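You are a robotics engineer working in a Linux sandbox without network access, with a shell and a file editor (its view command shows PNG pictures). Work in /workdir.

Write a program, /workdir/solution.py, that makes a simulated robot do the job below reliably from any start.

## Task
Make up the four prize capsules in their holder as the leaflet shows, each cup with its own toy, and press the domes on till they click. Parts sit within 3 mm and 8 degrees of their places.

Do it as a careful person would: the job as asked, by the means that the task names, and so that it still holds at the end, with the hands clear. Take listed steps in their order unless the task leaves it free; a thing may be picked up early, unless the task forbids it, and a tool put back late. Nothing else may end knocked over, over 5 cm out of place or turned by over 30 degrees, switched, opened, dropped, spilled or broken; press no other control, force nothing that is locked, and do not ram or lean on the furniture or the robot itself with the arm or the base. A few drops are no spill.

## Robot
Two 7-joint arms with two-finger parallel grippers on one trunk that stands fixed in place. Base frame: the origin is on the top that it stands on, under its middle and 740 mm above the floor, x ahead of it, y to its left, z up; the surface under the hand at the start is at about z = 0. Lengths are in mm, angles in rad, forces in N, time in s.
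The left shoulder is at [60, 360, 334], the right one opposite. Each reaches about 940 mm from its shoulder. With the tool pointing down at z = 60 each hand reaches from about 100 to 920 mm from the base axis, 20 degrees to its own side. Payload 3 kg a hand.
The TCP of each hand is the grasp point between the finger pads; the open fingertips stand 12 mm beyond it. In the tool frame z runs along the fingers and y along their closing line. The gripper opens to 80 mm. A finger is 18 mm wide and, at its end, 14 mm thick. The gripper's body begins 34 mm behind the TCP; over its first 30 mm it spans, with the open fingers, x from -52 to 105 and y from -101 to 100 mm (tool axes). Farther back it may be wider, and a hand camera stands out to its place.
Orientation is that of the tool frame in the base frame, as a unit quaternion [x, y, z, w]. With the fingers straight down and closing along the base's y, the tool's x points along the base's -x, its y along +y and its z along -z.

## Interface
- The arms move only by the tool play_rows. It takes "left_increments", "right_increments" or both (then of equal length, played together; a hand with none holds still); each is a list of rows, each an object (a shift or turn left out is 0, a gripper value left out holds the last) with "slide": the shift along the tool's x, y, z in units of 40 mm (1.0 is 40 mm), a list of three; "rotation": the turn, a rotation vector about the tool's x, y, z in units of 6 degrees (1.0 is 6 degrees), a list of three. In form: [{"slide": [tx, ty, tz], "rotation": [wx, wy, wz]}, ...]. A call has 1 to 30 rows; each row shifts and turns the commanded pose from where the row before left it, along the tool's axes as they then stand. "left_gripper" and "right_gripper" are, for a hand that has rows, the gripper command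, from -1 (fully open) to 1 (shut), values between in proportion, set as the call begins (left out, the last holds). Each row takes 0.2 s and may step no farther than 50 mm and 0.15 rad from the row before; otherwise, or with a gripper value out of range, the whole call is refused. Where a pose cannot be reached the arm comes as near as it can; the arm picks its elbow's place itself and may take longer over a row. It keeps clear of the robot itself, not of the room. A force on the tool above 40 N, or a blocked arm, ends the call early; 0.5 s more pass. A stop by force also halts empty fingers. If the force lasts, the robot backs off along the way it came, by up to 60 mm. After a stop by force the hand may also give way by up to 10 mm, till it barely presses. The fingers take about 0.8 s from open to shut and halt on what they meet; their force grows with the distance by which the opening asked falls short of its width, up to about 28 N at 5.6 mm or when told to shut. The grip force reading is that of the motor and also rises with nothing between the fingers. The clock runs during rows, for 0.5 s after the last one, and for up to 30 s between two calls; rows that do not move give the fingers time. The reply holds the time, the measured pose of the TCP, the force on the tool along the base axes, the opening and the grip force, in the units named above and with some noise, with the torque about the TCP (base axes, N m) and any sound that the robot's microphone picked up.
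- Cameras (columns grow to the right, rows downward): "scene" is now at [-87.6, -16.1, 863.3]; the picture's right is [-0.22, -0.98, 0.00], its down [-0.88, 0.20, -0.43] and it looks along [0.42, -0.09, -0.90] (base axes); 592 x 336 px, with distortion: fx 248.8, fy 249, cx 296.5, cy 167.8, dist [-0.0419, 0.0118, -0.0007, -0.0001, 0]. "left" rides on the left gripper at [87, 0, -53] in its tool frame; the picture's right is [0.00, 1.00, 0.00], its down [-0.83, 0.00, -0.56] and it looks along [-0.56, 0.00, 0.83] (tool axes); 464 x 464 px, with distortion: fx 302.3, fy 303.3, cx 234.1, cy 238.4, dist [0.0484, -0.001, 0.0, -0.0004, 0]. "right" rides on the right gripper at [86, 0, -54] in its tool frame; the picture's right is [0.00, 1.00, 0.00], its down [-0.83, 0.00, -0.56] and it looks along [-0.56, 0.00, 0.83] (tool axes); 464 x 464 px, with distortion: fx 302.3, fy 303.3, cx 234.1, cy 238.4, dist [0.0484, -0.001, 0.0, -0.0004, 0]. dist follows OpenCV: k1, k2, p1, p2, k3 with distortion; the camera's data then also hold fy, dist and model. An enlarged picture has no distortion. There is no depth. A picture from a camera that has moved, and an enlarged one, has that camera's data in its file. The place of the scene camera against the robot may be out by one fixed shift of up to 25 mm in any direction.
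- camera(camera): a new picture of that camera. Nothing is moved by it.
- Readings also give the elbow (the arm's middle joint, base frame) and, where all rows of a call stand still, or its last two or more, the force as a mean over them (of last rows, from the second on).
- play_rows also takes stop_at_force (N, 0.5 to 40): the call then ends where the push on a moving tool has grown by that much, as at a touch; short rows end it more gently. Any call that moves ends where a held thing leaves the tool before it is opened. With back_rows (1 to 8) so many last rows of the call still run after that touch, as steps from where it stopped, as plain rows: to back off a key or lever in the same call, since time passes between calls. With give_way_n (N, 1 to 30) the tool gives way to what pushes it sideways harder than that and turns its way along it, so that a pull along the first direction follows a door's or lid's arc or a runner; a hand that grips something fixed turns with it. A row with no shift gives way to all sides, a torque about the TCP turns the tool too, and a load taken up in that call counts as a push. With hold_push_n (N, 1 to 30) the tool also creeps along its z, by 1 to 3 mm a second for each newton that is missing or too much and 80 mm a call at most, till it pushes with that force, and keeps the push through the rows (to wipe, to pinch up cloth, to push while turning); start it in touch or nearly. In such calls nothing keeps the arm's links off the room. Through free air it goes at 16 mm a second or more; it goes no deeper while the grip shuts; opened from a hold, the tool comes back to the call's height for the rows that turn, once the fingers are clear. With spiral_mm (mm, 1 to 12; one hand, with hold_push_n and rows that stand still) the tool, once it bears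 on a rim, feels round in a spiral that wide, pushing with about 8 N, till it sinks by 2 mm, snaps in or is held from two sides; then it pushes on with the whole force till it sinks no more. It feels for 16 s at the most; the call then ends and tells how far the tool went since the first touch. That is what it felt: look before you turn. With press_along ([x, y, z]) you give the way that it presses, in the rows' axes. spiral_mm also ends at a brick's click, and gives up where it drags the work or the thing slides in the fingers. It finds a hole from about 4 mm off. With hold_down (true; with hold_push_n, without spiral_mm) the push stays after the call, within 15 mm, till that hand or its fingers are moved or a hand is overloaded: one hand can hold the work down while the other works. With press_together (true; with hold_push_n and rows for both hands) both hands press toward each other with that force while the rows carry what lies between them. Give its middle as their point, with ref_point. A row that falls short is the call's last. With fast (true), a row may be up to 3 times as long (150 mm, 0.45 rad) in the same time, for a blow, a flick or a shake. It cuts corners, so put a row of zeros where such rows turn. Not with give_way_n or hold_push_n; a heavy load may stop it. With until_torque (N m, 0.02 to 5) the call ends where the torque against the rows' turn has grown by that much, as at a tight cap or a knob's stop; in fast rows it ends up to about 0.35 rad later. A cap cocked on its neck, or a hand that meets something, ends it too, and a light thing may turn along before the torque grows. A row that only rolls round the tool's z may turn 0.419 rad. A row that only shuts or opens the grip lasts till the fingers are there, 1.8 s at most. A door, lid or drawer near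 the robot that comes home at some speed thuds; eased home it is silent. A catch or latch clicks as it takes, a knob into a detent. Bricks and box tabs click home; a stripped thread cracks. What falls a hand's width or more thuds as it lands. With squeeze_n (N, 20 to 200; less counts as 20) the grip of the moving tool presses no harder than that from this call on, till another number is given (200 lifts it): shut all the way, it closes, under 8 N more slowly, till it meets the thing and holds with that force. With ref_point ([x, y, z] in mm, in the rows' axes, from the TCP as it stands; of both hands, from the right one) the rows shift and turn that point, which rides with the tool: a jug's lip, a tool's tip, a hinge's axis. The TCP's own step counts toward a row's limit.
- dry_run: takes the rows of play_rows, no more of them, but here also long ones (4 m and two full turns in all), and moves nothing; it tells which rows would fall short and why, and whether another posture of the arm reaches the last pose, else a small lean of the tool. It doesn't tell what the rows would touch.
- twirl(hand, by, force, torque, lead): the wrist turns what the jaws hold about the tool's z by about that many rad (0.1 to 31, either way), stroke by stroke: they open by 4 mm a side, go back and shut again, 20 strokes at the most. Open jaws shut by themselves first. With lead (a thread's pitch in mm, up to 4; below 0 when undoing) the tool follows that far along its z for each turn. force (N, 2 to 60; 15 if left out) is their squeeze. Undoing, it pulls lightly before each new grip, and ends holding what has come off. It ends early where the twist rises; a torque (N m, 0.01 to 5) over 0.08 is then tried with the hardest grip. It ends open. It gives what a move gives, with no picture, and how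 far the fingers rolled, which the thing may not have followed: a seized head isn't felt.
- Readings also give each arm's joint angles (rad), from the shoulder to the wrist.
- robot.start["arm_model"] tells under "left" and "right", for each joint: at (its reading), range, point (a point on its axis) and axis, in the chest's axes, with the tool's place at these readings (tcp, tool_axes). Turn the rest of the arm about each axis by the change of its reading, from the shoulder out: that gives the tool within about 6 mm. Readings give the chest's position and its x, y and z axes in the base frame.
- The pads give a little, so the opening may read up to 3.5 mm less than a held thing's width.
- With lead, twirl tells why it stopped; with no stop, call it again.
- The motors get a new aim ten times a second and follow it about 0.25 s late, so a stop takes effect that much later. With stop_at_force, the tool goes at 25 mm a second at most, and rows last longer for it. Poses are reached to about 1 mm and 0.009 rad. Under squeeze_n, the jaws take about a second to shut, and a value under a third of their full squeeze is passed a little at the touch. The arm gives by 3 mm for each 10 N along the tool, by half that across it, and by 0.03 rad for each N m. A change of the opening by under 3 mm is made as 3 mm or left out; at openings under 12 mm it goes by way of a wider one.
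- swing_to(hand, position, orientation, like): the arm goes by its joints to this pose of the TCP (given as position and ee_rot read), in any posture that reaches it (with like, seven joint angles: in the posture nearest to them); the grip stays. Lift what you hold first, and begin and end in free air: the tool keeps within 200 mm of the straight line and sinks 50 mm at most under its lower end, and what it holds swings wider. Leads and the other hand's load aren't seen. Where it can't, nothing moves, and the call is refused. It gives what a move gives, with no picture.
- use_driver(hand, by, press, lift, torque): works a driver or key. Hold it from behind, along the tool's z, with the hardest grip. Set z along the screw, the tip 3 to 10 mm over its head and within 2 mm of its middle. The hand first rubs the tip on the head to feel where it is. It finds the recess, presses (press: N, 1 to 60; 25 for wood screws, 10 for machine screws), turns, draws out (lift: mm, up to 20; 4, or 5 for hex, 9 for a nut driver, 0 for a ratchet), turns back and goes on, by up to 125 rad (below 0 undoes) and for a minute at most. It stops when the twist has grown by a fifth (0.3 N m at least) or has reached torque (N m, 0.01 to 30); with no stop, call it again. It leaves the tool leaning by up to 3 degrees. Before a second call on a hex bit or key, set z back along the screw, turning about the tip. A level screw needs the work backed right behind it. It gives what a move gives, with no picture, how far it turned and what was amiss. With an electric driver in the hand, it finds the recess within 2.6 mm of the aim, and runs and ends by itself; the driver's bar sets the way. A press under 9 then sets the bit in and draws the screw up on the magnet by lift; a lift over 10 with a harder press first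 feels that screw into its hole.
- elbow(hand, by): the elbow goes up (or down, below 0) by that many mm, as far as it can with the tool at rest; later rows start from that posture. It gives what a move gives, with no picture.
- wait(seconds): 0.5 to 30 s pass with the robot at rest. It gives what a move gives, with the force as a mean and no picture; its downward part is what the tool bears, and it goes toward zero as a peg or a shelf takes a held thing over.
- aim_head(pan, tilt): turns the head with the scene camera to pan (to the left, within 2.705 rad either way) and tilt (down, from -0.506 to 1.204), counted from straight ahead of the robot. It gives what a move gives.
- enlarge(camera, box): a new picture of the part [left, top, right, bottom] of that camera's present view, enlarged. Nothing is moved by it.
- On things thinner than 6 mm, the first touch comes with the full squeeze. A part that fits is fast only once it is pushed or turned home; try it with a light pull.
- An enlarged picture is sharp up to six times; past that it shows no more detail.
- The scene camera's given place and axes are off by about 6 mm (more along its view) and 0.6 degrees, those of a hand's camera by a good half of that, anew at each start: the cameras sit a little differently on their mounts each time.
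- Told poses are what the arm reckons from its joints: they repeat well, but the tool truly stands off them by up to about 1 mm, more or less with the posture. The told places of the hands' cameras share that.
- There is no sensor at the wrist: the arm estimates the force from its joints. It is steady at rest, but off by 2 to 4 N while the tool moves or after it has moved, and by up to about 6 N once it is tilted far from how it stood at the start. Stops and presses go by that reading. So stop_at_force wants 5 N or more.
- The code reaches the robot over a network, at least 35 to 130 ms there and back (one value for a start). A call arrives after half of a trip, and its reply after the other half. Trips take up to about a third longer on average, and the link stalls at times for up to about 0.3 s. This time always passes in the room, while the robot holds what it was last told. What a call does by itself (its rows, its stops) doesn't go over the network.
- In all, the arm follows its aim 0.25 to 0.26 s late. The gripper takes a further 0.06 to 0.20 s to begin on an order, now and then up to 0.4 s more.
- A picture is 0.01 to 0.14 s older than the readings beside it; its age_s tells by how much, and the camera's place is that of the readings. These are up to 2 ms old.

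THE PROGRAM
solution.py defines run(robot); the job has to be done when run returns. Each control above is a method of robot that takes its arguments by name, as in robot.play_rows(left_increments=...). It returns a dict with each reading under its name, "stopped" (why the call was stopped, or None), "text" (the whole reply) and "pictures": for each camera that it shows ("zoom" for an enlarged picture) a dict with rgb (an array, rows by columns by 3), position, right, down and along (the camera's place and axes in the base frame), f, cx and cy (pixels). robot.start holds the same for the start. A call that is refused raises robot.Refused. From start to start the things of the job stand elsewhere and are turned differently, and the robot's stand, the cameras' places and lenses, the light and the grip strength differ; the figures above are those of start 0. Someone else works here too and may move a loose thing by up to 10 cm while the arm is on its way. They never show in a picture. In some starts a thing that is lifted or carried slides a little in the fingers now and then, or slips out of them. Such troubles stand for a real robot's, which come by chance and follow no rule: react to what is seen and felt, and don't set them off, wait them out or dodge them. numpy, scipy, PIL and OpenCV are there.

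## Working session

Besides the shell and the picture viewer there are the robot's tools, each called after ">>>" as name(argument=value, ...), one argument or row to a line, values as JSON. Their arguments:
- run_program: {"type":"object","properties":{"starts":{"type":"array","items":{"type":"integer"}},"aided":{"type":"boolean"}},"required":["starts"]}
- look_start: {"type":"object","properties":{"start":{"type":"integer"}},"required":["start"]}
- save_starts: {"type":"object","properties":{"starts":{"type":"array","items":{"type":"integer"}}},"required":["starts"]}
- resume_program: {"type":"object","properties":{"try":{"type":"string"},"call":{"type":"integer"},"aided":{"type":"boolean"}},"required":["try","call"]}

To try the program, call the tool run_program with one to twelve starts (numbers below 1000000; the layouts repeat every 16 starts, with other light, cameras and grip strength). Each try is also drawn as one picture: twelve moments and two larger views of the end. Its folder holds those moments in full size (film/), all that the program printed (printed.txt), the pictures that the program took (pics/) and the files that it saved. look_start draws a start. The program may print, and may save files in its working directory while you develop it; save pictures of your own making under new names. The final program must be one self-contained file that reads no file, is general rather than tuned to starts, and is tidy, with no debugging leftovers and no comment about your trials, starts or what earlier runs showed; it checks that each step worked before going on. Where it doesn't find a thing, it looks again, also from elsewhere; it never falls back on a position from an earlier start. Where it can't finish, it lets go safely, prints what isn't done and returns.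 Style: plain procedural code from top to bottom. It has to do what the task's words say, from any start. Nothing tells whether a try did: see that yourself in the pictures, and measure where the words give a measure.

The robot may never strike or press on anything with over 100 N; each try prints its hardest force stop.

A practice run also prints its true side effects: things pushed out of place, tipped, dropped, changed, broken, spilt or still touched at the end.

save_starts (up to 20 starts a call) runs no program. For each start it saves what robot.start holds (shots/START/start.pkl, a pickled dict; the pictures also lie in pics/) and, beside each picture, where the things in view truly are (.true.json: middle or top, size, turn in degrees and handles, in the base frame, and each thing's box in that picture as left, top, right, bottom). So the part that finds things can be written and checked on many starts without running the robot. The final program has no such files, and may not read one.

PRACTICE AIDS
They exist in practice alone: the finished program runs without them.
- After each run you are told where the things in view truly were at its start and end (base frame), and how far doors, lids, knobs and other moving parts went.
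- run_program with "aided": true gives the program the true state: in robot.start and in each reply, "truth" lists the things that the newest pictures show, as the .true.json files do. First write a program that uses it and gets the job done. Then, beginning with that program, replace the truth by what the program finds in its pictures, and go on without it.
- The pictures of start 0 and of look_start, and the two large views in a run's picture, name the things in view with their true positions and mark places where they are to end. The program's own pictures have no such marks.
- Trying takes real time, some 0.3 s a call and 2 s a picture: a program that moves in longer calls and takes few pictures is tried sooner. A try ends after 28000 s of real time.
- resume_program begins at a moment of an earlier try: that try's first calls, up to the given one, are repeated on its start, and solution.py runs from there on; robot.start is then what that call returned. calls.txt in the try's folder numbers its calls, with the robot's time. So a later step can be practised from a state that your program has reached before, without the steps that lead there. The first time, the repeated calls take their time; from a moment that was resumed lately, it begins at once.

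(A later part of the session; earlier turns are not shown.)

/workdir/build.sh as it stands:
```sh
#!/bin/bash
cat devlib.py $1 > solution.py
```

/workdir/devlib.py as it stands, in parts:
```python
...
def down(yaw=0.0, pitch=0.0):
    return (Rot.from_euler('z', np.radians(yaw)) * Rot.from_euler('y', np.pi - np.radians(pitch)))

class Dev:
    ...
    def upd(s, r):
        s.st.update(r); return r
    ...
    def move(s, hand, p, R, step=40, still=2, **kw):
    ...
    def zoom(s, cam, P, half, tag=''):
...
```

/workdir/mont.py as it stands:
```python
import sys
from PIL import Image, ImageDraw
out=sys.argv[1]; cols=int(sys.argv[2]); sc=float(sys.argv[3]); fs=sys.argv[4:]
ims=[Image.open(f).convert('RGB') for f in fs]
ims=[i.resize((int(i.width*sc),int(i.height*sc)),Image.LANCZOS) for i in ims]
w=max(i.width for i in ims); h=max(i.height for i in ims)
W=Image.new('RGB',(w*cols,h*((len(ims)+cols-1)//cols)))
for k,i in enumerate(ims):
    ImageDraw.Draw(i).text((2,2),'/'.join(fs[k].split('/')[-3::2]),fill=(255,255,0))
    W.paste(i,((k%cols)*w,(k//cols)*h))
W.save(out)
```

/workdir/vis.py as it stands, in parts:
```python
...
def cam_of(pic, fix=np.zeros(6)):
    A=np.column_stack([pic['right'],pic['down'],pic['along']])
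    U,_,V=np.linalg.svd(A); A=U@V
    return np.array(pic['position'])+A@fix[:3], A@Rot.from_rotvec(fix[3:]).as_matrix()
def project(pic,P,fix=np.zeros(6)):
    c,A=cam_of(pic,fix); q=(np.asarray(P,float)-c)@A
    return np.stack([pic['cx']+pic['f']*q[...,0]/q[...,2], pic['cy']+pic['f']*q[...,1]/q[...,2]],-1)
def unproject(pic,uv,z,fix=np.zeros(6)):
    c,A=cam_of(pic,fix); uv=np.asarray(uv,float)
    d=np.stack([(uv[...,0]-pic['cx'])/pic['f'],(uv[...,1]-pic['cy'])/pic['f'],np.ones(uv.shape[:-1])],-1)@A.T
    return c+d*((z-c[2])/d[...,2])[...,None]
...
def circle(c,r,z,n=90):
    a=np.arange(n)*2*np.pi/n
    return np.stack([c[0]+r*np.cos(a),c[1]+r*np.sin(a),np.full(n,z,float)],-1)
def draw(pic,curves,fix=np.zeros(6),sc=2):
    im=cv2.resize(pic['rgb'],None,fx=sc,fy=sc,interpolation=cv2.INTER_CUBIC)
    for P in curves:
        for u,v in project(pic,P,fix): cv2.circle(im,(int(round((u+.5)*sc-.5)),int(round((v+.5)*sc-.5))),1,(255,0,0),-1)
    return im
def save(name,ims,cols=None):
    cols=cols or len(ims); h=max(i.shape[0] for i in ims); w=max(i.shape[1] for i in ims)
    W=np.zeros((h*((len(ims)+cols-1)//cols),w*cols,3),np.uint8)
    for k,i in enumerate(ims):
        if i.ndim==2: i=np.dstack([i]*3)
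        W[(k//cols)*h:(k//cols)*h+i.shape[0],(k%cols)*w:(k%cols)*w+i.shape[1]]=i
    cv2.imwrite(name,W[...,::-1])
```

```bash
cd /workdir; head -42 runs/005_start14/printed.txt | cut -c1-200 | grep -v '^    \["stopped'; cat > ba.py <<'E'
from vis import *
import sys
L=pickle.load(open('runs/005_start14/log.pkl','rb'))
def rings(h,g):
    u=np.array([-np.sin(h[2]),np.cos(h[2])])
    return [h[:2]+u*g[0]*(k-1.5) for k in range(4)]
def edges(pic,gray,c,r,z,fix,sign,win,n=72):
    P=circle(c,r,z,n); p=project(pic,P,fix); 
    t=np.roll(p,-1,0)-np.roll(p,1,0); t/=np.linalg.norm(t,axis=1)[:,None]; nrm=np.stack([t[:,1],-t[:,0]],1)
    nrm*=np.sign(((project(pic,circle(c,r+1,z,n),fix)-p)*nrm).sum(1))[:,None]
    s=np.arange(-win,win+.01,.25); q=p[:,None]+nrm[:,None]*s[None,:,None]
    prof=ndi.map_coordinates(gray,[q[...,1],q[...,0]],order=1,cval=np.nan)
    g=sign*np.gradient(prof,axis=1)*4; ok=np.isfinite(g).all(1); g=np.nan_to_num(g)
    k=g.argmax(1); ok&=(k>0)&(k<len(s)-1)&(g.max(1)>4)
    w=np.clip(g-0.6*g.max(1)[:,None],0,None)*(np.abs(np.arange(len(s))[None]-k[:,None])<=5)
    off=(w*s).sum(1)/np.maximum(w.sum(1),1e-9)
    return ok,p+nrm*off[:,None],nrm
for hand in ('right','left'):
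    V=[l for l in L if l['cam']==hand]
    G=[cv2.GaussianBlur(l['pic']['rgb'].astype(np.float32).mean(2),(0,0),0.7) for l in V]
    x=np.r_[np.zeros(6),338,-27,0,81,27.5,31.5,20]
    # coarse start per view
    best=[]
    for it,win in enumerate((9,7,5,4,3,2,2,1.5,1.5)):
        obs=[]
        for i,(l,g) in enumerate(zip(V,G)):
            for k,c in enumerate(rings(x[6:9],x[9:])):
                for j,sg in ((0,1),(1,-1)):
                    ok,q,n=edges(l['pic'],g,c,x[10+j],x[12],x[:6],sg,win)
                    obs.append((i,k,j,ok,q,n))
        def res(x,sep=False):
            C=rings(x[6:9],x[9:])
            R=[((project(V[i]['pic'],circle(C[k],x[10+j],x[12],72),x[:6])-q)*n).sum(1)[ok] for i,k,j,ok,q,n in obs]
            return R if sep else np.concatenate(R)
        o=least_squares(res,x,loss='cauchy',f_scale=max(.4,win/4),x_scale=[1,1,1,.005,.005,.005,1,1,.005,1,1,1,1]); x=o.x
    print(hand,np.round(x,4),np.median(abs(o.fun)),len(o.fun))
    R=res(x,True); print([round(float(np.median(abs(np.concatenate([r for r,ob in zip(R,obs) if ob[0]==i])))),2) for i in range(len(V))])
    np.save(f'fix_{hand}.npy',x)
    save(f'pics/ba_{hand}.png',[draw(l['pic'],[circle(c,r,x[12],40) for c in rings(x[6:9],x[9:]) for r in x[10:12]],x[:6],1) for l in V[:8]],4)
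E
python3 ba.py
```

```text
left [400 450 330] -> [400.3, 449.7, 329.6] F [0.3, -0.1, -1.4] gap 79.9 None
right [ 400 -450  330] -> [399.8, -450.3, 329.8] F [-0.5, 0.6, 0.0] gap 79.9 None
right [333 -27 250] -> [332.0, -27.2, 249.6] F [-0.4, 0.5, 0.9] gap 79.9 None
right [333 -27 180] -> [333.4, -26.9, 180.4] F [-1.7, 0.4, 0.2] gap 79.9 None
right [333 -27 180] -> [333.4, -27.1, 180.2] F [-0.9, -0.9, 0.8] gap 79.9 None
right [333 -27 180] -> [333.7, -26.5, 180.2] F [-0.6, 0.0, 0.0] gap 79.9 None
right [333 -27 100] -> [332.9, -27.2, 100.2] F [-1.0, 0.1, 0.3] gap 79.9 None
right [333 -27 100] -> [333.1, -27.4, 99.8] F [-1.3, -0.7, 0.4] gap 79.9 None
right [333 -27 100] -> [332.7, -27.1, 100.5] F [-1.4, -0.6, -0.1] gap 79.9 None
right [300 -27 150] -> [300.2, -27.0, 149.5] F [-0.3, -1.3, -0.2] gap 79.9 None
right [400 -27 150] -> [399.3, -26.5, 150.4] F [-0.9, -0.7, 0.0] gap 79.9 None
right [333  50 120] -> [333.4, 50.3, 119.4] F [-0.8, -0.8, 0.9] gap 79.9 None
right [ 333 -100  120] -> [332.7, -100.0, 120.5] F [-1.8, -0.2, -0.8] gap 79.9 None
right [333 -27 150] -> [333.4, -65.3, 134.3] F [-1.9, 0.1, 0.3] gap 79.9 None
    ['right hand out of reach, approached as far as the arm can: row 6 (row 6: joint 6, 7 at its end (1 is at the shoulder); short by 6.0 mm and 0.087 rad)']
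right [337  13  60] -> [333.4, -64.3, 131.3] F [-2.0, 0.3, 1.3] gap 0.0 None
    ['right hand out of reach, approached as far as the arm can: row 1 (row 1: joint 6, 7 at its end (1 is at the shoulder); short by 16.0 mm and 0.105 rad)']
right [337  13   0] -> [332.8, -24.0, 33.0] F [-0.6, -0.7, 2.9] gap 0.0 stopped in row 5 (right hand): the force on the tool changed by as much as was asked; the commanded pose now lies on the row's l
['left_elbow: [-59.9, 364.9, 638.2]', 'right_position: [332.7, -24.0, 33.0]', 'right_ee_rot: [-0.143, 0.982, 0.085, 0.083]']
right [337  13  60] -> [336.7, 12.5, 59.4] F [-0.7, 0.1, 0.0] gap 0.0 None
right [400 100  60] -> [399.9, 99.9, 60.7] F [-1.3, 0.4, -0.4] gap 0.0 None
right [400 100   0] -> [399.2, 100.1, 11.8] F [-1.8, -0.4, 1.3] gap 0.0 stopped in row 27 (right hand): the force on the tool changed by as much as was asked; the commanded pose now lies on the row's 
['left_elbow: [-59.9, 364.9, 638.2]', 'right_position: [399.3, 100.2, 11.8]', 'right_ee_rot: [0.001, 1.0, -0.003, 0.0]']
right [400 100  60] -> [400.5, 99.6, 59.8] F [-1.0, 0.5, -1.5] gap 0.0 None
right [333 -27 150] -> [333.5, -26.7, 149.8] F [-0.5, -1.0, 0.0] gap 79.9 None
right [ 400 -450  330] -> [400.5, -449.3, 331.6] F [-0.4, 1.1, -0.3] gap 79.9 None
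left [333 -27 250] -> [333.0, -27.7, 250.2] F [1.5, 2.0, -1.2] gap 79.9 None
left [333 -27 180] -> [332.7, -27.1, 179.8] F [1.5, 0.6, 1.5] gap 79.9 None
left [333 -27 180] -> [333.0, -27.0, 180.0] F [0.2, -1.2, -0.2] gap 79.9 None
left [333 -27 180] -> [333.2, -26.6, 179.9] F [0.9, -0.7, -1.4] gap 79.9 None
left [333 -27 100] -> [333.2, -27.3, 100.3] F [2.6, 0.1, -0.2] gap 79.9 None
left [333 -27 100] -> [332.7, -27.7, 99.6] F [-1.0, 0.3, 0.5] gap 79.9 None
left [333 -27 100] -> [333.4, -26.0, 100.2] F [1.3, -1.7, -1.1] gap 79.9 None
left [300 -27 150] -> [300.3, -27.5, 150.0] F [0.8, 0.2, -0.7] gap 79.9 None
left [400 -27 150] -> [399.7, -26.8, 150.5] F [2.5, -1.1, -0.9] gap 79.9 None
left [333  50 120] -> [333.4, 49.7, 119.9] F [2.0, -0.1, -0.6] gap 79.9 None
left [ 333 -100  120] -> [333.1, -32.5, 119.5] F [2.5, 1.4, 1.0] gap 79.9 None
    ['left hand out of reach, approached as far as the arm can: row 12 (row 12: joint 5, 6 at its end (1 is at the shoulder); short by 8.0 mm and 0.122 rad)']
left [333 -27 150] -> [333.2, -30.4, 122.3] F [0.7, 1.8, 1.9] gap 79.9 None
    ['left hand out of reach, approached as far as the arm can: row 1 (row 1: joint 5, 6 at its end (1 is at the shoulder); short by 5.0 mm and 0.052 rad)']
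right [-3.373000e-01 -4.030700e+00  8.113000e-01 -1.000000e-03 -4.400000e-03
 -3.000000e-04  3.402313e+02 -3.012640e+01 -2.700000e-03  7.935210e+01
  2.774600e+01  3.128410e+01  2.093680e+01] 0.22346114626961477 4685
[0.25, 0.18, 0.17, 0.19, 0.19, 0.22, 0.21, 0.22, 0.63, 0.28]
left [-8.520000e-02  1.800300e+00  6.875000e+00 -2.700000e-03 -2.400000e-03
  2.500000e-03  3.405122e+02 -2.896840e+01  1.100000e-03  8.018900e+01
  2.811110e+01  3.153870e+01  2.171430e+01] 0.246544450570249 4570
[0.32, 0.27, 0.2, 0.2, 0.24, 0.15, 0.54, 0.24, 0.22, 0.22]
```

```bash
cd /workdir; cat > prof.py <<'E'
from vis import *
L=pickle.load(open('runs/004_start14/log.pkl','rb'))
F={h:np.load(f'fix_{h}.npy')[:6] for h in ('left','right')}
# vertical-plane rectification through the axis, facing the camera: gives the profile at the sides
def side(l,c,half=32,res=0.1):
    pic=l['pic']; f=F[l['cam']]; C,A=cam_of(pic,f)
    u=np.r_[np.array(c)-C[:2],0]; u/=np.linalg.norm(u); v=np.array([u[1],-u[0],0])
    s=np.arange(-half,half,res); z=np.arange(50,-14,-res)
    P=np.r_[c,0]+s[None,:,None]*v+z[:,None,None]*np.array([0,0,1])
    uv=project(pic,P,f).astype(np.float32)
    return cv2.remap(pic['rgb'],uv[...,0],uv[...,1],cv2.INTER_CUBIC)
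cups=[l for l in L if l['tag']=='cup']
def fitcirc(l,pts,z):
    P=unproject(l['pic'],np.array(pts,float),z,F[l['cam']])[:,:2]
    o=least_squares(lambda x:np.linalg.norm(P-x[:2],axis=1)-x[2],[*P.mean(0),20]); return np.round(o.x,2)
ims=[]
for l in cups:
    ims.append(draw(l['pic'],[circle([434,398],r,z,60) for r,z in ((26,0),(26,20),(24,20),(24,24.5),(23,26),(22,26),(22,7),(17,2))],F['left'],2))
l=[l for l in L if l['tag']=='dome'][0]
ims.append(draw(l['pic'],[circle([434,-33],r,z,60) for r,z in ((26.5,0),(24.5,0),(26.5,14))],F['right'],2))
save('pics/m.png',ims,3)
E
python3 prof.py
```

```text
(no output)
```

View /workdir/pics/m.png

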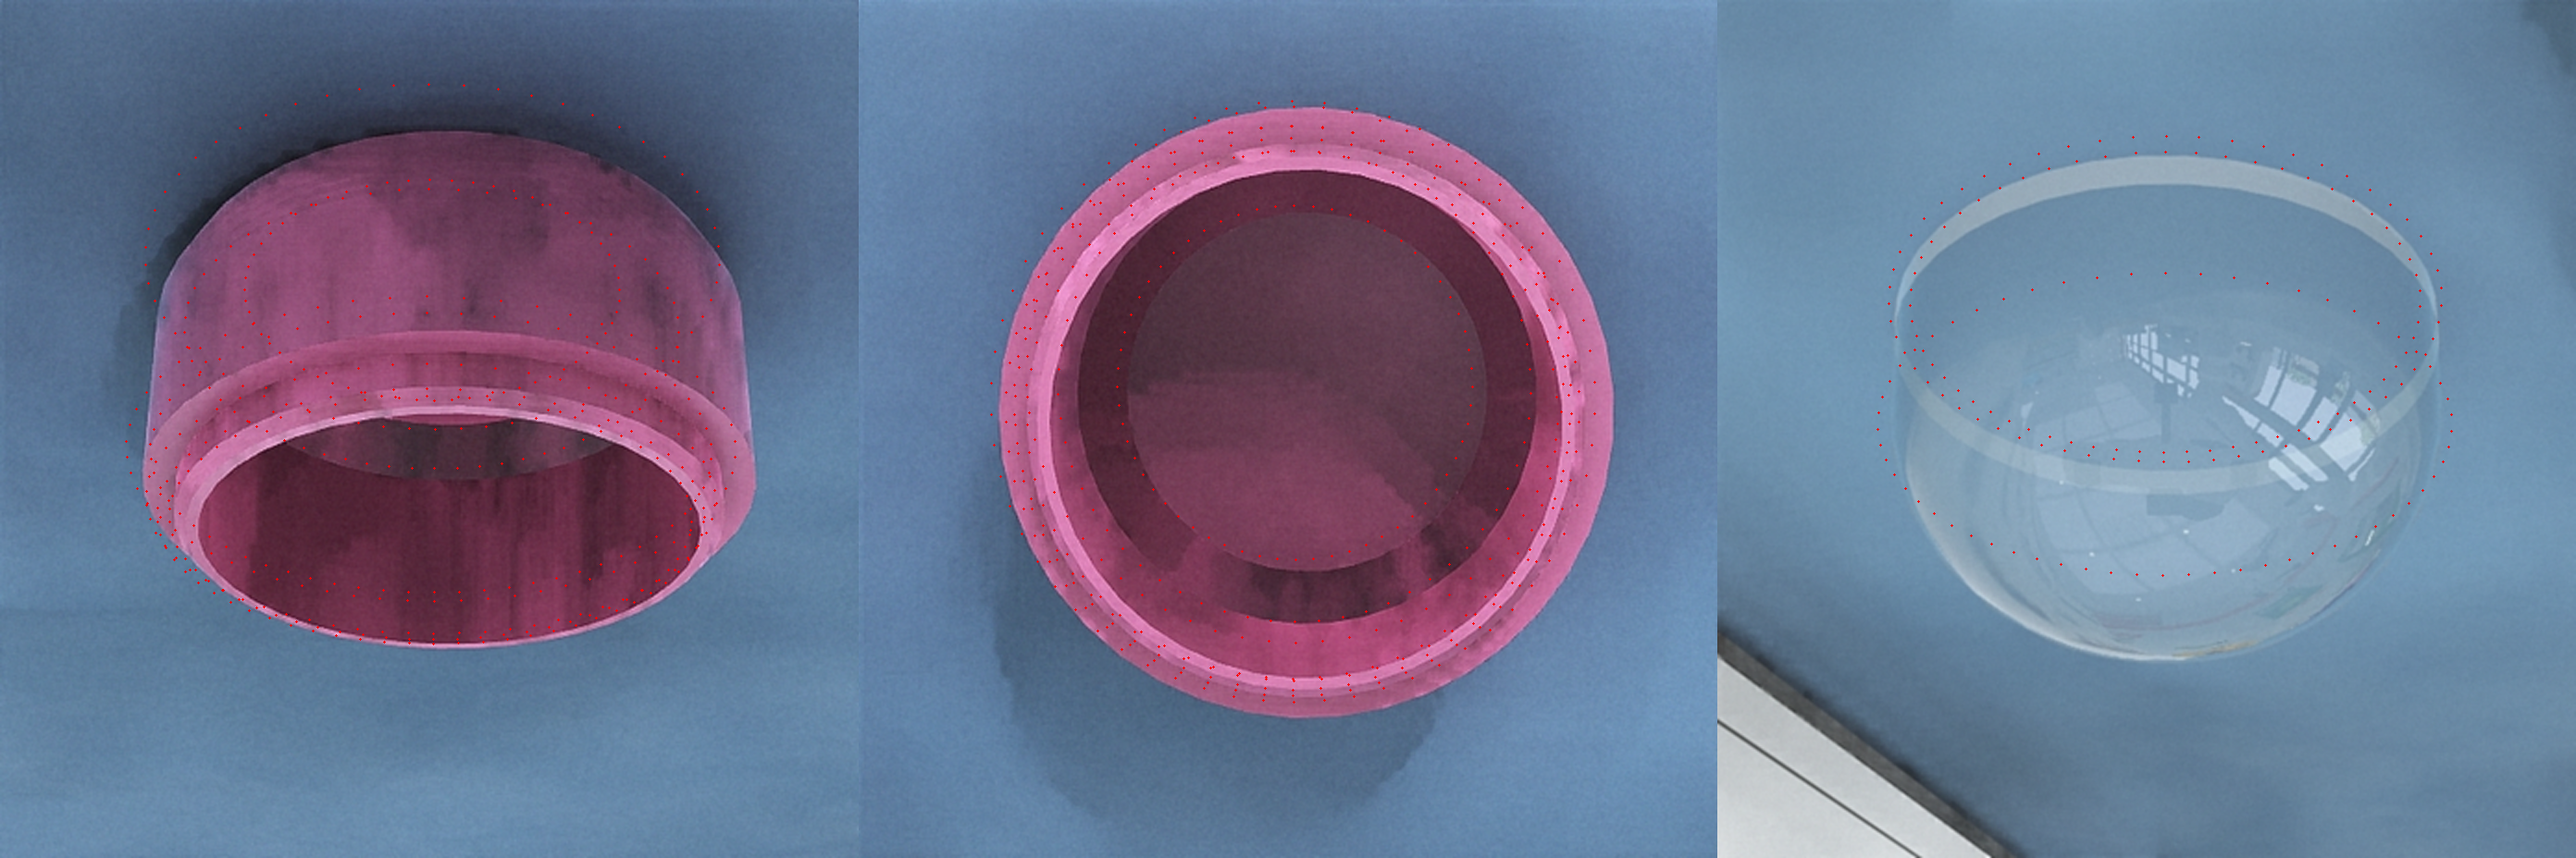

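```bash
cd /workdir; cat > prof2.py <<'E'
from vis import *
L=pickle.load(open('runs/004_start14/log.pkl','rb'))
F={h:np.load(f'fix_{h}.npy')[:6] for h in ('left','right')}
cups=[l for l in L if l['tag']=='cup']
k=2784/2576/2
def uv(p,off): return (np.array(p,float)*k-[off*464,0])-0.25
def fit(groups,pics,fix,c0):
    names=list(groups)
    def res(x):
        R=[]
        for j,n in enumerate(names):
            r,z=x[2+2*j:4+2*j]
            for v,pts in groups[n][1].items():
                P=unproject(pics[v]['pic'],uv(pts,v),z,fix)[:,:2]
                R+=list(np.linalg.norm(P-x[:2],axis=1)-r)
            R.append((z-groups[n][0][1])*(10 if j==0 else 0.01))
        return R
    o=least_squares(res,np.r_[c0,np.ravel([groups[n][0] for n in names])])
    print(np.round(o.x[:2],2),np.round(np.std(o.fun),2),{n:np.round(o.x[2+2*j:4+2*j],2).tolist() for j,n in enumerate(names)})
fit({'top_in':((21,26),{0:[(198,530),(700,530),(450,414),(450,644)],1:[(1051,425),(1562,425),(1306,170),(1306,679)]}),
     'top_out':((22,26),{0:[(450,406),(450,650),(188,530),(712,530)],1:[(1040,425),(1573,425),(1306,157),(1306,690)]}),
     'lip':((23,24),{0:[(450,387),(175,515),(723,515)],1:[(1306,145),(1306,698),(1030,422),(1583,422)]}),
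     'shoulder':((26,20),{0:[(450,331),(143,480),(755,480)],1:[(1306,108),(1306,718),(1001,415),(1613,415)]}),
     'floor':((17,2),{0:[(450,425)],1:[(1306,213),(1306,571),(1128,392),(1486,392)]}),
     'funnel':((21,6),{0:[(450,480)],1:[(1306,624),(1079,398),(1536,398)]}),
     },cups,F['left'],[434,398])
dm={2:[l for l in L if l['tag']=='dome'][0]}
for z in (0,1,2,3):
  fit({'out':((26,z),{2:[(2168,155),(1896,320),(2440,320),(2168,492)]})},dm,F['right'],[434,-33])
  fit({'in':((26,z),{2:[(2168,184),(1908,325),(2428,325),(2168,472)]})},dm,F['right'],[434,-33])
E
python3 prof2.py; cat > prof3.py <<'E'
from vis import *
L=pickle.load(open('runs/004_start14/log.pkl','rb'))
F={h:np.load(f'fix_{h}.npy')[:6] for h in ('left','right')}
T={'frog':(183,-90),'chick':(233,-138),'doll':(253,74),'cat':(421,-197),'dome':(434,-33)}
for l in L:
    if l['tag'] in T:
        c,A=cam_of(l['pic'],F['right']); d=np.r_[T[l['tag']],15]-c
        print(l['tag'],np.round(c),np.degrees(np.arctan2(np.hypot(*d[:2]),-d[2])))
E
python3 prof3.py
```

```text
[434.84 399.37] 0.25 {'top_in': [21.26, 26.03], 'top_out': [22.19, 26.56], 'lip': [23.15, 25.37], 'shoulder': [26.03, 22.42], 'floor': [16.97, 4.38], 'funnel': [21.08, 8.38]}
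[436.05 -28.77] 0.86 {'out': [27.68, 0.0]}
[435.76 -29.29] 0.43 {'in': [25.0, 0.0]}
[435.33 -30.05] 0.85 {'out': [27.41, 1.0]}
[435.03 -30.56] 0.42 {'in': [24.75, 1.0]}
[434.6  -31.32] 0.84 {'out': [27.13, 2.0]}
[434.31 -31.82] 0.42 {'in': [24.5, 2.0]}
[433.87 -32.59] 0.83 {'out': [26.86, 3.0]}
[433.58 -33.09] 0.41 {'in': [24.25, 3.0]}
frog [ 183. -220.  208.] 33.961441332358916
chick [ 218. -249.  212.] 29.762306860689524
doll [253. -70. 100.] 59.577379646251515
cat [ 322. -298.  100.] 59.17103762370373
dome [ 363. -157.  101.] 59.04495831920471
```

```bash
cd /workdir; cat >> devlib.py <<'E'
    def show(s, r, hand, tag=''):
        s.upd(r)
        extra=[l for l in r['text'].split('\n') if not l.startswith(('left_','right_','t:','chest','head','left joints','right joints'))]
        print(tag, 't',r['t'], r[hand+'_position'], 'F', r[hand+'_wrist_force'], 'gap', r[hand+'_finger_gap'], r[hand+'_grasp_force'], 'q', r[hand+'_joint angles'], extra)
        return r
    def grip(s, hand, gap, **kw):
        return s.show(s.r.play_rows(**{hand+'_increments':[{}]*8, hand+'_gripper':1-gap/40}, **kw), hand, 'grip')
    def truth(s, name):
        r = s.r.camera(camera='scene')
        for t in r.get('truth',[]):
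            if name in t['name']: print('   TRUTH', {k:t[k] for k in ('name','centre','yaw','tilt','foot_top_z')})
E
cat > e4.py <<'E'
def run(robot):
    d = Dev(robot)
    d.move('left', [400, 450, 330], down())
    d.move('right', [400, -450, 330], down())
    S=[np.array([340.3,-29.5+80*(1.5-k)]) for k in range(4)]
    def carry(hand,a,za,b,zb,gap,yaw0=0,yaw1=0,tag=''):
        d.move(hand,[*a,110],down(yaw0),**{hand+'_gripper':1-(gap+20)/40})
        d.move(hand,[*a,za+35],down(yaw0))
        d.zoom(hand,[*a,15],45,tag+'pre')
        d.move(hand,[*a,za],down(yaw0),step=10)
        d.zoom(hand,[*a,15],45,tag+'at')
        d.grip(hand,0,squeeze_n=20)
        d.move(hand,[*a,100],down(yaw0),step=20)
        d.zoom(hand,[*a,100-za+15],45,tag+'held')
        d.move(hand,[*b,100],down(yaw1),step=30)
        d.zoom(hand,[*b,70],70,tag+'over')
        d.move(hand,[*b,zb+12],down(yaw1),step=10)
        d.move(hand,[*b,zb],down(yaw1),step=2,stop_at_force=6)
        d.show(robot.wait(seconds=0.5),hand)
        d.zoom(hand,[*b,35],45,tag+'down')
    def leave(hand,b,gap,yaw1=0,tag=''):
        d.grip(hand,gap)
        d.move(hand,[*b,100],down(yaw1),step=20)
        d.zoom(hand,[*b,35],45,tag+'after')
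    carry('left',[434,398],24,S[0],33,52,tag='cup'); leave('left',S[0],62,tag='cup'); d.truth('pink')
    carry('left',[471,305],24,S[3],33,52,tag='cup'); leave('left',S[3],62,tag='cup'); d.truth('purple')
    carry('left',[253,74],29,S[0],48,26,tag='doll'); leave('left',S[0],40,tag='doll'); d.truth('doll')
    carry('left',[183,-90],28,S[3],48,26,yaw0=-78,yaw1=0,tag='frog'); leave('left',S[3],40,tag='frog'); d.truth('frog')
    carry('left',[434,-33],13.5,S[0],44,53,tag='dome'); d.truth('dome')
    d.show(robot.play_rows(left_increments=[{}]*15,hold_push_n=25),'left','press'); d.truth('dome')
    leave('left',S[0],62,tag='dome'); d.truth('dome')
    d.move('left', [400, 450, 330], down())
    carry('right',[391,-345],13.5,S[3],44,53,tag='dome'); leave('right',S[3],62,tag='dome'); d.truth('dome')
    d.grip('right',0)
    d.move('right',[*S[3],70],down(),step=2,stop_at_force=6)
    for f in (8,14,20,28):
        d.show(robot.play_rows(right_increments=[{}]*8,hold_push_n=f),'right','press')
    d.move('right',[*S[3],120],down(),right_gripper=-1)
    d.zoom('right',[*S[3],35],45,'end'); d.truth('')
    d.save()
E
./build.sh e4.py
```

```text
(no output)
```

>>> run_program(
  starts=[14],
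  aided=true,
)

```text
start 14: the program ran to its end; ended at 168 s after 123 calls; force stops 0; side effects: none; picture: runs/006_start14/film.png
truly, at the start (base frame, mm): pink capsule cup middle [434.0, 398.0, 13.0], turned 24.0 degrees; toy doll middle [253.0, 74.0, 16.0], turned 46.0 degrees; blue capsule cup middle [134.0, 115.0, 13.0], turned -17.0 degrees; toy cat middle [421.0, -197.0, 18.0], turned 151.0 degrees; orange capsule cup middle [69.0, 217.0, 13.0], turned -150.0 degrees; toy chick middle [233.0, -138.0, 16.0], turned -104.0 degrees; purple capsule cup middle [471.0, 305.0, 13.0], turned 128.0 degrees; toy frog middle [183.0, -90.0, 15.0], turned -168.0 degrees; clear capsule dome middle [183.0, -209.0, 16.0], turned 71.0 degrees; clear capsule dome middle [275.0, -467.0, 16.0], turned 178.0 degrees; clear capsule dome middle [434.0, -33.0, 16.0], turned -105.0 degrees; clear capsule dome middle [391.0, -345.0, 16.0], turned -81.0 degrees; capsule leaflet middle [616.0, 8.0, 133.0], turned -101.0 degrees; gift box leaflet middle [901.0, 330.0, 133.0], turned 90.0 degrees
truly, at the end (base frame, mm): pink capsule cup middle [340.0, 91.0, 25.0], turned 26.0 degrees; toy doll middle [339.0, 94.0, 32.0], turned 46.0 degrees; blue capsule cup middle [134.0, 115.0, 13.0], turned -17.0 degrees; toy cat middle [421.0, -197.0, 18.0], turned 151.0 degrees; orange capsule cup middle [69.0, 217.0, 13.0], turned -150.0 degrees; toy chick middle [233.0, -138.0, 16.0], turned -104.0 degrees; purple capsule cup middle [340.0, -150.0, 25.0], turned 124.0 degrees; toy frog middle [341.0, -148.0, 31.0], turned -93.0 degrees; clear capsule dome middle [183.0, -209.0, 16.0], turned 71.0 degrees; clear capsule dome middle [275.0, -467.0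, 16.0], turned 178.0 degrees; clear capsule dome middle [340.0, 91.0, 50.0], turned -103.0 degrees; clear capsule dome middle [340.0, -150.0, 50.0], turned -81.0 degrees; capsule leaflet middle [616.0, 8.0, 133.0], turned -101.0 degrees
w 14 (right hand): the force on the tool changed by as much as was asked; the commanded pose now lies on the row's line, as far along as the tool got
    ["stopped in row 14 (right hand): the force on the tool changed by as much as was asked; the commanded pose now lies on the row's line, as far along as the tool got"]
press t 159.9 [341.0, -149.7, 79.2] F [-1.3, -0.1, 7.3] gap 0.0 16.3 q [0.281, 0.066, 0.335, 2.873, -0.082, 0.201, 0.703] []
press t 162.1 [341.4, -149.0, 77.8] F [-2.9, -1.0, 13.1] gap 0.0 17.1 q [0.283, 0.073, 0.33, 2.869, -0.098, 0.195, 0.716] ['heard: snap']
press t 164.2 [341.9, -149.0, 77.7] F [-4.8, -2.0, 19.8] gap 0.0 16.8 q [0.283, 0.075, 0.33, 2.869, -0.101, 0.194, 0.717] []
press t 166.4 [341.7, -148.8, 77.5] F [-5.1, -3.3, 26.3] gap 0.0 17.1 q [0.283, 0.075, 0.328, 2.869, -0.108, 0.192, 0.724] []
right [ 340.3 -149.5  120. ] -> [339.4, -150.6, 112.1] F [-1.3, -0.6, -0.1] gap 79.7 None
   TRUTH {'name': 'pink capsule cup', 'centre': [340.0, 91.0, 25.0], 'yaw': 26.0, 'tilt': 0, 'foot_top_z': [12.0, 38.0]}
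   TRUTH {'name': 'toy doll', 'centre': [339.0, 94.0, 32.0], 'yaw': 46.0, 'tilt': 0, 'foot_top_z': [16.0, 47.0]}
   TRUTH {'name': 'blue capsule cup', 'centre': [134.0, 115.0, 13.0], 'yaw': -17.0, 'tilt': 0, 'foot_top_z': [0.0, 26.0]}
   TRUTH {'name': 'toy cat', 'centre': [421.0, -197.0, 18.0], 'yaw': 151.0, 'tilt': 0, 'foot_top_z': [0.0, 35.0]}
   TRUTH {'name': 'orange capsule cup', 'centre': [69.0, 217.0, 13.0], 'yaw': -150.0, 'tilt': 0, 'foot_top_z': [0.0, 26.0]}
   TRUTH {'name': 'toy chick', 'centre': [233.0, -138.0, 16.0], 'yaw': -104.0, 'tilt': 0, 'foot_top_z': [0.0, 32.0]}
   TRUTH {'name': 'purple capsule cup', 'centre': [340.0, -150.0, 25.0], 'yaw': 124.0, 'tilt': 0, 'foot_top_z': [12.0, 38.0]}
   TRUTH {'name': 'toy frog', 'centre': [341.0, -148.0, 31.0], 'yaw': -93.0, 'tilt': 0, 'foot_top_z': [16.0, 45.0]}
   TRUTH {'name': 'clear capsule dome', 'centre': [183.0, -209.0, 16.0], 'yaw': 71.0, 'tilt': 0, 'foot_top_z': [0.0, 32.0]}
   TRUTH {'name': 'clear capsule dome', 'centre': [275.0, -467.0, 16.0], 'yaw': 178.0, 'tilt': 0, 'foot_top_z': [0.0, 32.0]}
   TRUTH {'name': 'clear capsule dome', 'centre': [340.0, 91.0, 50.0], 'yaw': -103.0, 'tilt': 0, 'foot_top_z': [34.0, 66.0]}
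   TRUTH {'name': 'clear capsule dome', 'centre': [340.0, -150.0, 50.0], 'yaw': -81.0, 'tilt': 0, 'foot_top_z': [34.0, 66.0]}
   TRUTH {'name': 'capsule leaflet', 'centre': [616.0, 8.0, 133.0], 'yaw': -101.0, 'tilt': 0, 'foot_top_z': [0.0, 265.0]}
```

```bash
cd /workdir; grep -v '^    \["stopped' runs/006_start14/printed.txt | sed 's/(left hand): the force.*//; s/(right hand): the force.*//; s/ q \[[^]]*\]//' | head -n -14 | grep -v "183.0, -209\|275.0, -467\|391.0, -345" | cut -c1-150 | awk 'NR>22'; Z=(runs/006_start14/pics/*zoom.png); python3 mont.py pics/m.png 6 0.65 ${Z[@]:0:6} ${Z[@]:12:24}
```

```text
 t 48.5 [340.2, -150.3, 37.0] F [-0.8, -0.4, -0.9] gap 49.0 19.3 []
grip t 50.9 [340.2, -150.3, 37.0] F [-0.6, -0.5, -1.1] gap 61.9 0.1 []
left [ 340.3 -149.5  100. ] -> [340.5, -148.6, 99.7] F [0.6, -0.6, 0.2] gap 61.9 None
   TRUTH {'name': 'purple capsule cup', 'centre': [341.0, -150.0, 25.0], 'yaw': 128.0, 'tilt': 0, 'foot_top_z': [12.0, 38.0]}
left [253  74 110] -> [253.5, 73.7, 110.5] F [2.8, 0.7, 0.3] gap 46.1 None
left [253  74  64] -> [253.6, 73.9, 64.1] F [0.5, -0.4, -2.7] gap 46.1 None
left [253  74  29] -> [252.8, 73.8, 29.0] F [1.1, -0.1, -0.9] gap 46.1 None
grip t 61.4 [252.9, 74.6, 29.2] F [0.5, -0.1, -1.1] gap 22.7 17.0 []
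left [253  74 100] -> [253.4, 73.1, 100.0] F [1.1, 0.7, -0.7] gap 22.7 None
left [340.3  90.5 100. ] -> [339.9, 90.5, 99.4] F [0.6, 0.5, 0.6] gap 22.7 None
left [340.3  90.5  60. ] -> [340.0, 90.7, 60.3] F [1.0, 0.7, 1.4] gap 22.7 None
left [340.3  90.5  48. ] -> [340.7, 90.3, 50.5] F [0.6, -1.3, 3.3] gap 22.7 stopped in row 8 
 t 69.8 [340.7, 90.3, 50.6] F [0.7, -1.6, 2.0] gap 22.7 16.7 []
grip t 72.4 [340.7, 90.6, 50.6] F [0.0, -0.1, 4.9] gap 39.4 0.0 []
left [340.3  90.5 100. ] -> [340.1, 90.8, 99.4] F [0.7, 2.0, -0.5] gap 39.6 None
   TRUTH {'name': 'toy doll', 'centre': [339.0, 92.0, 32.0], 'yaw': 45.0, 'tilt': 0, 'foot_top_z': [16.0, 47.0]}
left [183 -90 110] -> [182.7, -89.9, 110.5] F [1.8, 0.1, 0.5] gap 45.5 None
left [183 -90  63] -> [183.2, -89.2, 63.2] F [0.9, -2.0, 0.6] gap 45.5 None
left [183 -90  28] -> [183.2, -90.4, 28.2] F [-0.2, -1.4, 0.5] gap 45.5 None
grip t 84.0 [183.2, -90.4, 28.2] F [-0.2, -1.4, 0.5] gap 23.8 17.6 []
left [183 -90 100] -> [183.1, -90.6, 99.2] F [3.1, -0.6, 0.3] gap 23.8 None
left [ 340.3 -149.5  100. ] -> [340.3, -149.2, 100.9] F [1.1, -1.3, -0.6] gap 23.8 None
left [ 340.3 -149.5   60. ] -> [340.1, -149.6, 59.9] F [1.9, 1.3, 0.4] gap 23.8 None
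left [ 340.3 -149.5   48. ] -> [340.7, -150.8, 50.7] F [1.2, 0.8, 2.0] gap 23.8 stopped in row 7 
 t 93.8 [340.7, -150.8, 50.8] F [1.4, 0.4, 2.2] gap 23.8 17.2 []
grip t 96.2 [340.7, -150.8, 50.8] F [1.4, 0.7, 1.2] gap 39.8 0.0 []
left [ 340.3 -149.5  100. ] -> [340.1, -149.7, 99.6] F [1.8, -1.1, 1.0] gap 39.8 None
   TRUTH {'name': 'toy frog', 'centre': [342.0, -151.0, 31.0], 'yaw': -90.0, 'tilt': 0, 'foot_top_z': [16.0, 45.0]}
left [434 -33 110] -> [434.3, -32.8, 109.7] F [1.5, 1.0, 0.0] gap 72.7 None
left [434.  -33.   48.5] -> [433.7, -33.1, 48.6] F [1.9, 0.3, 0.1] gap 72.7 None
left [434.  -33.   13.5] -> [433.6, -33.2, 13.4] F [1.9, 1.0, 0.6] gap 72.7 None
grip t 106.5 [433.6, -33.2, 13.5] F [2.0, 0.9, 0.6] gap 46.6 16.6 []
left [434 -33 100] -> [434.2, -32.2, 99.3] F [0.2, -0.4, -0.4] gap 46.6 None
left [340.3  90.5 100. ] -> [340.4, 91.2, 100.6] F [0.6, 0.4, 1.1] gap 46.6 None
left [340.3  90.5  56. ] -> [340.2, 90.0, 55.8] F [1.1, -1.6, -1.4] gap 51.3 None
left [340.3  90.5  44. ] -> [341.0, 89.7, 48.7] F [-0.1, -1.1, -0.5] gap 51.5 stopped in row 6 
 t 115.4 [341.0, 89.7, 48.7] F [-0.1, -0.9, -0.6] gap 51.5 22.3 []
   TRUTH {'name': 'clear capsule dome', 'centre': [341.0, 90.0, 51.0], 'yaw': -104.0, 'tilt': 0, 'foot_top_z': [35.0, 68.0]}
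press t 119.1 [341.2, 89.3, 44.5] F [-2.3, 5.3, 24.8] gap 51.5 20.1 ['heard: snap']
   TRUTH {'name': 'clear capsule dome', 'centre': [341.0, 90.0, 50.0], 'yaw': -103.0, 'tilt': 0, 'foot_top_z': [34.0, 66.0]}
grip t 122.0 [341.0, 89.2, 44.8] F [0.8, -0.3, 0.6] gap 61.6 0.2 []
left [340.3  90.5 100. ] -> [339.8, 91.6, 89.3] F [0.7, -1.3, 0.9] gap 61.6 None
   TRUTH {'name': 'clear capsule dome', 'centre': [340.0, 91.0, 50.0], 'yaw': -103.0, 'tilt': 0, 'foot_top_z': [34.0, 66.0]}
left [400 450 330] -> [400.3, 450.3, 329.2] F [2.3, -0.6, -0.7] gap 61.6 None
right [ 391 -345  110] -> [390.5, -345.0, 109.9] F [-0.8, -0.1, 1.1] gap 73.1 None
right [ 391.  -345.    48.5] -> [391.5, -344.8, 48.4] F [-1.9, 0.6, -0.1] gap 73.1 None
right [ 391.  -345.    13.5] -> [390.4, -344.8, 13.7] F [-1.0, 1.2, -0.2] gap 73.1 None
grip t 136.2 [390.4, -344.9, 13.7] F [-1.2, 1.2, -0.2] gap 46.4 17.7 []
right [ 391 -345  100] -> [391.2, -344.9, 100.2] F [-2.6, -0.1, -0.5] gap 46.4 None
right [ 340.3 -149.5  100. ] -> [339.9, -149.8, 100.7] F [-0.6, -1.8, -0.6] gap 46.4 None
right [ 340.3 -149.5   56. ] -> [340.1, -149.1, 55.6] F [-1.7, -1.1, -0.7] gap 51.3 None
right [ 340.3 -149.5   44. ] -> [340.2, -149.3, 48.8] F [-1.3, -1.0, 1.0] gap 51.5 stopped in row 6 
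 t 145.3 [340.2, -149.3, 48.8] F [-1.2, -0.9, 0.8] gap 51.5 22.2 []
grip t 147.7 [340.4, -149.4, 48.7] F [-1.1, -0.7, 0.5] gap 62.5 0.0 []
right [ 340.3 -149.5  100. ] -> [340.1, -149.6, 99.8] F [-0.6, -2.0, -0.2] gap 62.5 None
   TRUTH {'name': 'clear capsule dome', 'centre': [340.0, 91.0, 50.0], 'yaw': -103.0, 'tilt': 0, 'foot_top_z': [34.0, 66.0]}
   TRUTH {'name': 'clear capsule dome', 'centre': [341.0, -149.0, 52.0], 'yaw': -81.0, 'tilt': 0, 'foot_top_z': [35.0, 68.0]}
grip t 154.5 [340.2, -149.7, 100.0] F [-0.8, -2.0, 0.1] gap 0.0 17.3 []
right [ 340.3 -149.5   70. ] -> [341.2, -148.9, 79.6] F [-0.9, -0.2, 2.2] gap 0.0 stopped in row 14 
press t 159.9 [341.0, -149.7, 79.2] F [-1.3, -0.1, 7.3] gap 0.0 16.3 []
press t 162.1 [341.4, -149.0, 77.8] F [-2.9, -1.0, 13.1] gap 0.0 17.1 ['heard: snap']
press t 164.2 [341.9, -149.0, 77.7] F [-4.8, -2.0, 19.8] gap 0.0 16.8 []
press t 166.4 [341.7, -148.8, 77.5] F [-5.1, -3.3, 26.3] gap 0.0 17.1 []
```

View /workdir/pics/m.png

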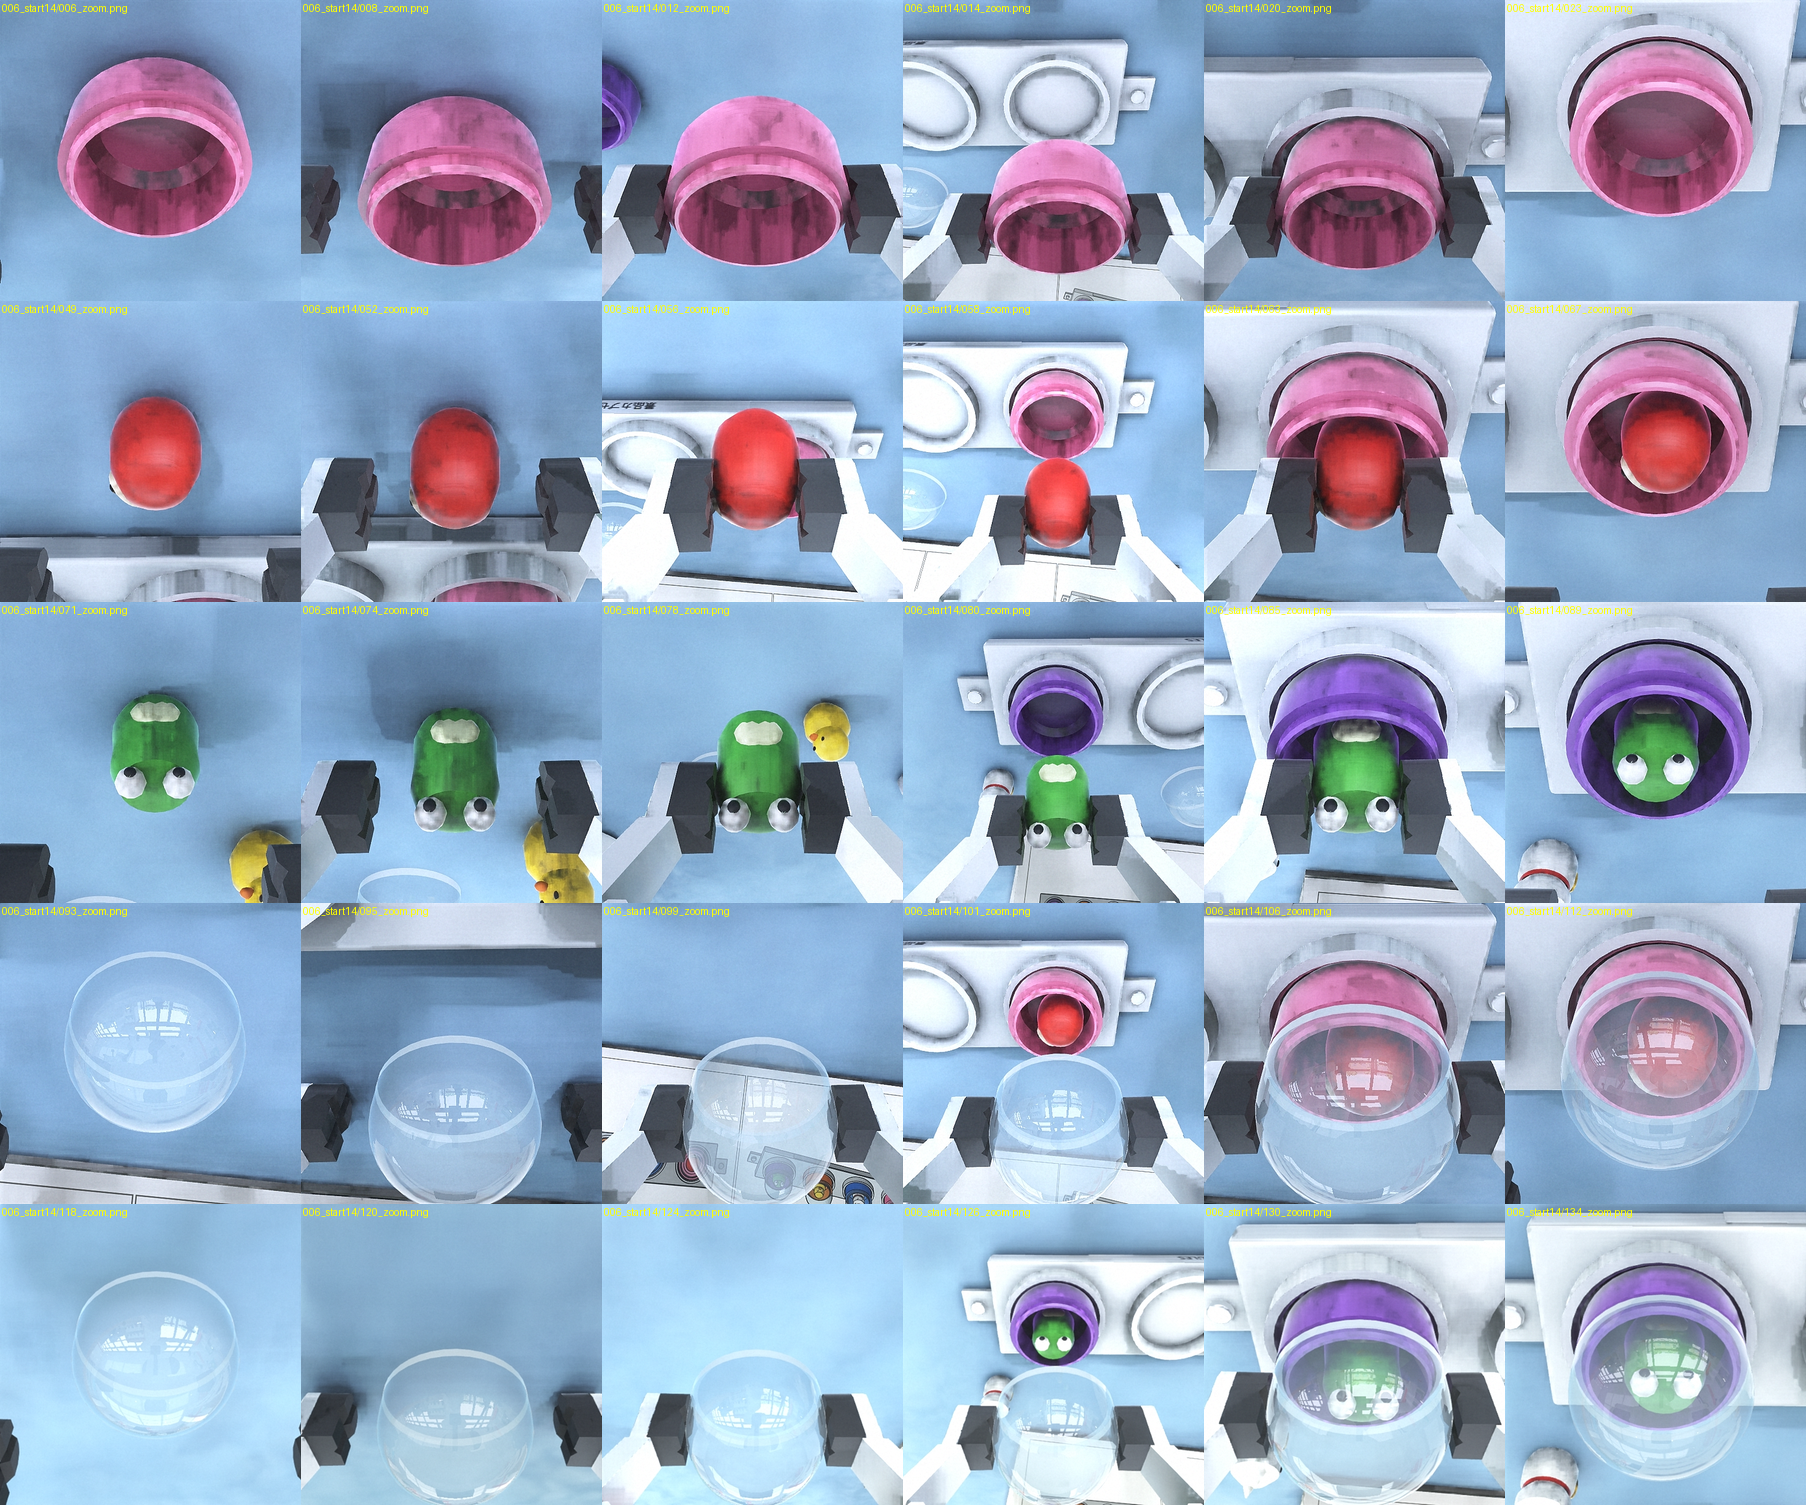

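```bash
cd /workdir; sed -n '68,123p' runs/006_start14/calls.txt | tr '\n' ';'; cat > e5.py <<'E'
def run(robot):
    d = Dev(robot)
    print(robot.start['text'][:400])
    S=np.array([340.3,90.5])
    def tr():
        r = robot.enlarge(camera='left', box=[150,260,318,428])
        print('     ', [(t['name'].split()[-1],t['centre'],t['yaw'],t['tilt']) for t in r['truth'] if np.hypot(*(np.array(t['centre'][:2])-S))<15])
    tr()
    for z in (70,62,56,52,50): d.move('left',[*S,z],down(),step=3); tr()
    for i in range(14):
        r=d.show(robot.play_rows(left_increments=[{'slide':[0,0,0.25/40]}]*4+[{}]*2),'left'); tr()
        if 'snap' in r['text']: break
    d.show(robot.wait(seconds=3),'left'); tr()
    for i in range(3):
        r=d.show(robot.play_rows(left_increments=[{'slide':[0,0,-0.5/40]}]*4+[{}]*2),'left'); tr()
    d.grip('left',62); tr()
    d.move('left',[*S,100],down()); tr()
E
./build.sh e5.py
```

```text
68 92.7 s play_rows;69 93.8 s wait;70 93.8 s enlarge;71 96.2 s play_rows;72 97.7 s play_rows;73 97.9 s enlarge;74 97.9 s camera;75 99.7 s play_rows;76 101.0 s play_rows;77 101.1 s enlarge;78 102.8 s play_rows;79 102.9 s enlarge;80 106.5 s play_rows;81 108.4 s play_rows;82 108.5 s enlarge;83 110.6 s play_rows;84 110.7 s enlarge;85 112.6 s play_rows;86 114.4 s play_rows;87 115.4 s wait;88 115.5 s enlarge;89 115.5 s camera;90 119.1 s play_rows;91 119.2 s camera;92 122.0 s play_rows;93 123.6 s play_rows;94 123.7 s enlarge;95 123.7 s camera;96 126.8 s play_rows;97 129.2 s play_rows;98 130.6 s play_rows;99 130.6 s enlarge;100 132.4 s play_rows;101 132.5 s enlarge;102 136.2 s play_rows;103 138.2 s play_rows;104 138.2 s enlarge;105 140.6 s play_rows;106 140.6 s enlarge;107 142.6 s play_rows;108 144.3 s play_rows;109 145.3 s wait;110 145.3 s enlarge;111 147.7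 s play_rows;112 149.2 s play_rows;113 149.3 s enlarge;114 149.3 s camera;115 154.5 s play_rows;116 157.8 s play_rows;117 159.9 s play_rows;118 162.1 s play_rows;119 164.2 s play_rows;120 166.4 s play_rows;121 167.7 s play_rows;122 167.8 s enlarge;123 167.8 s camera;
```

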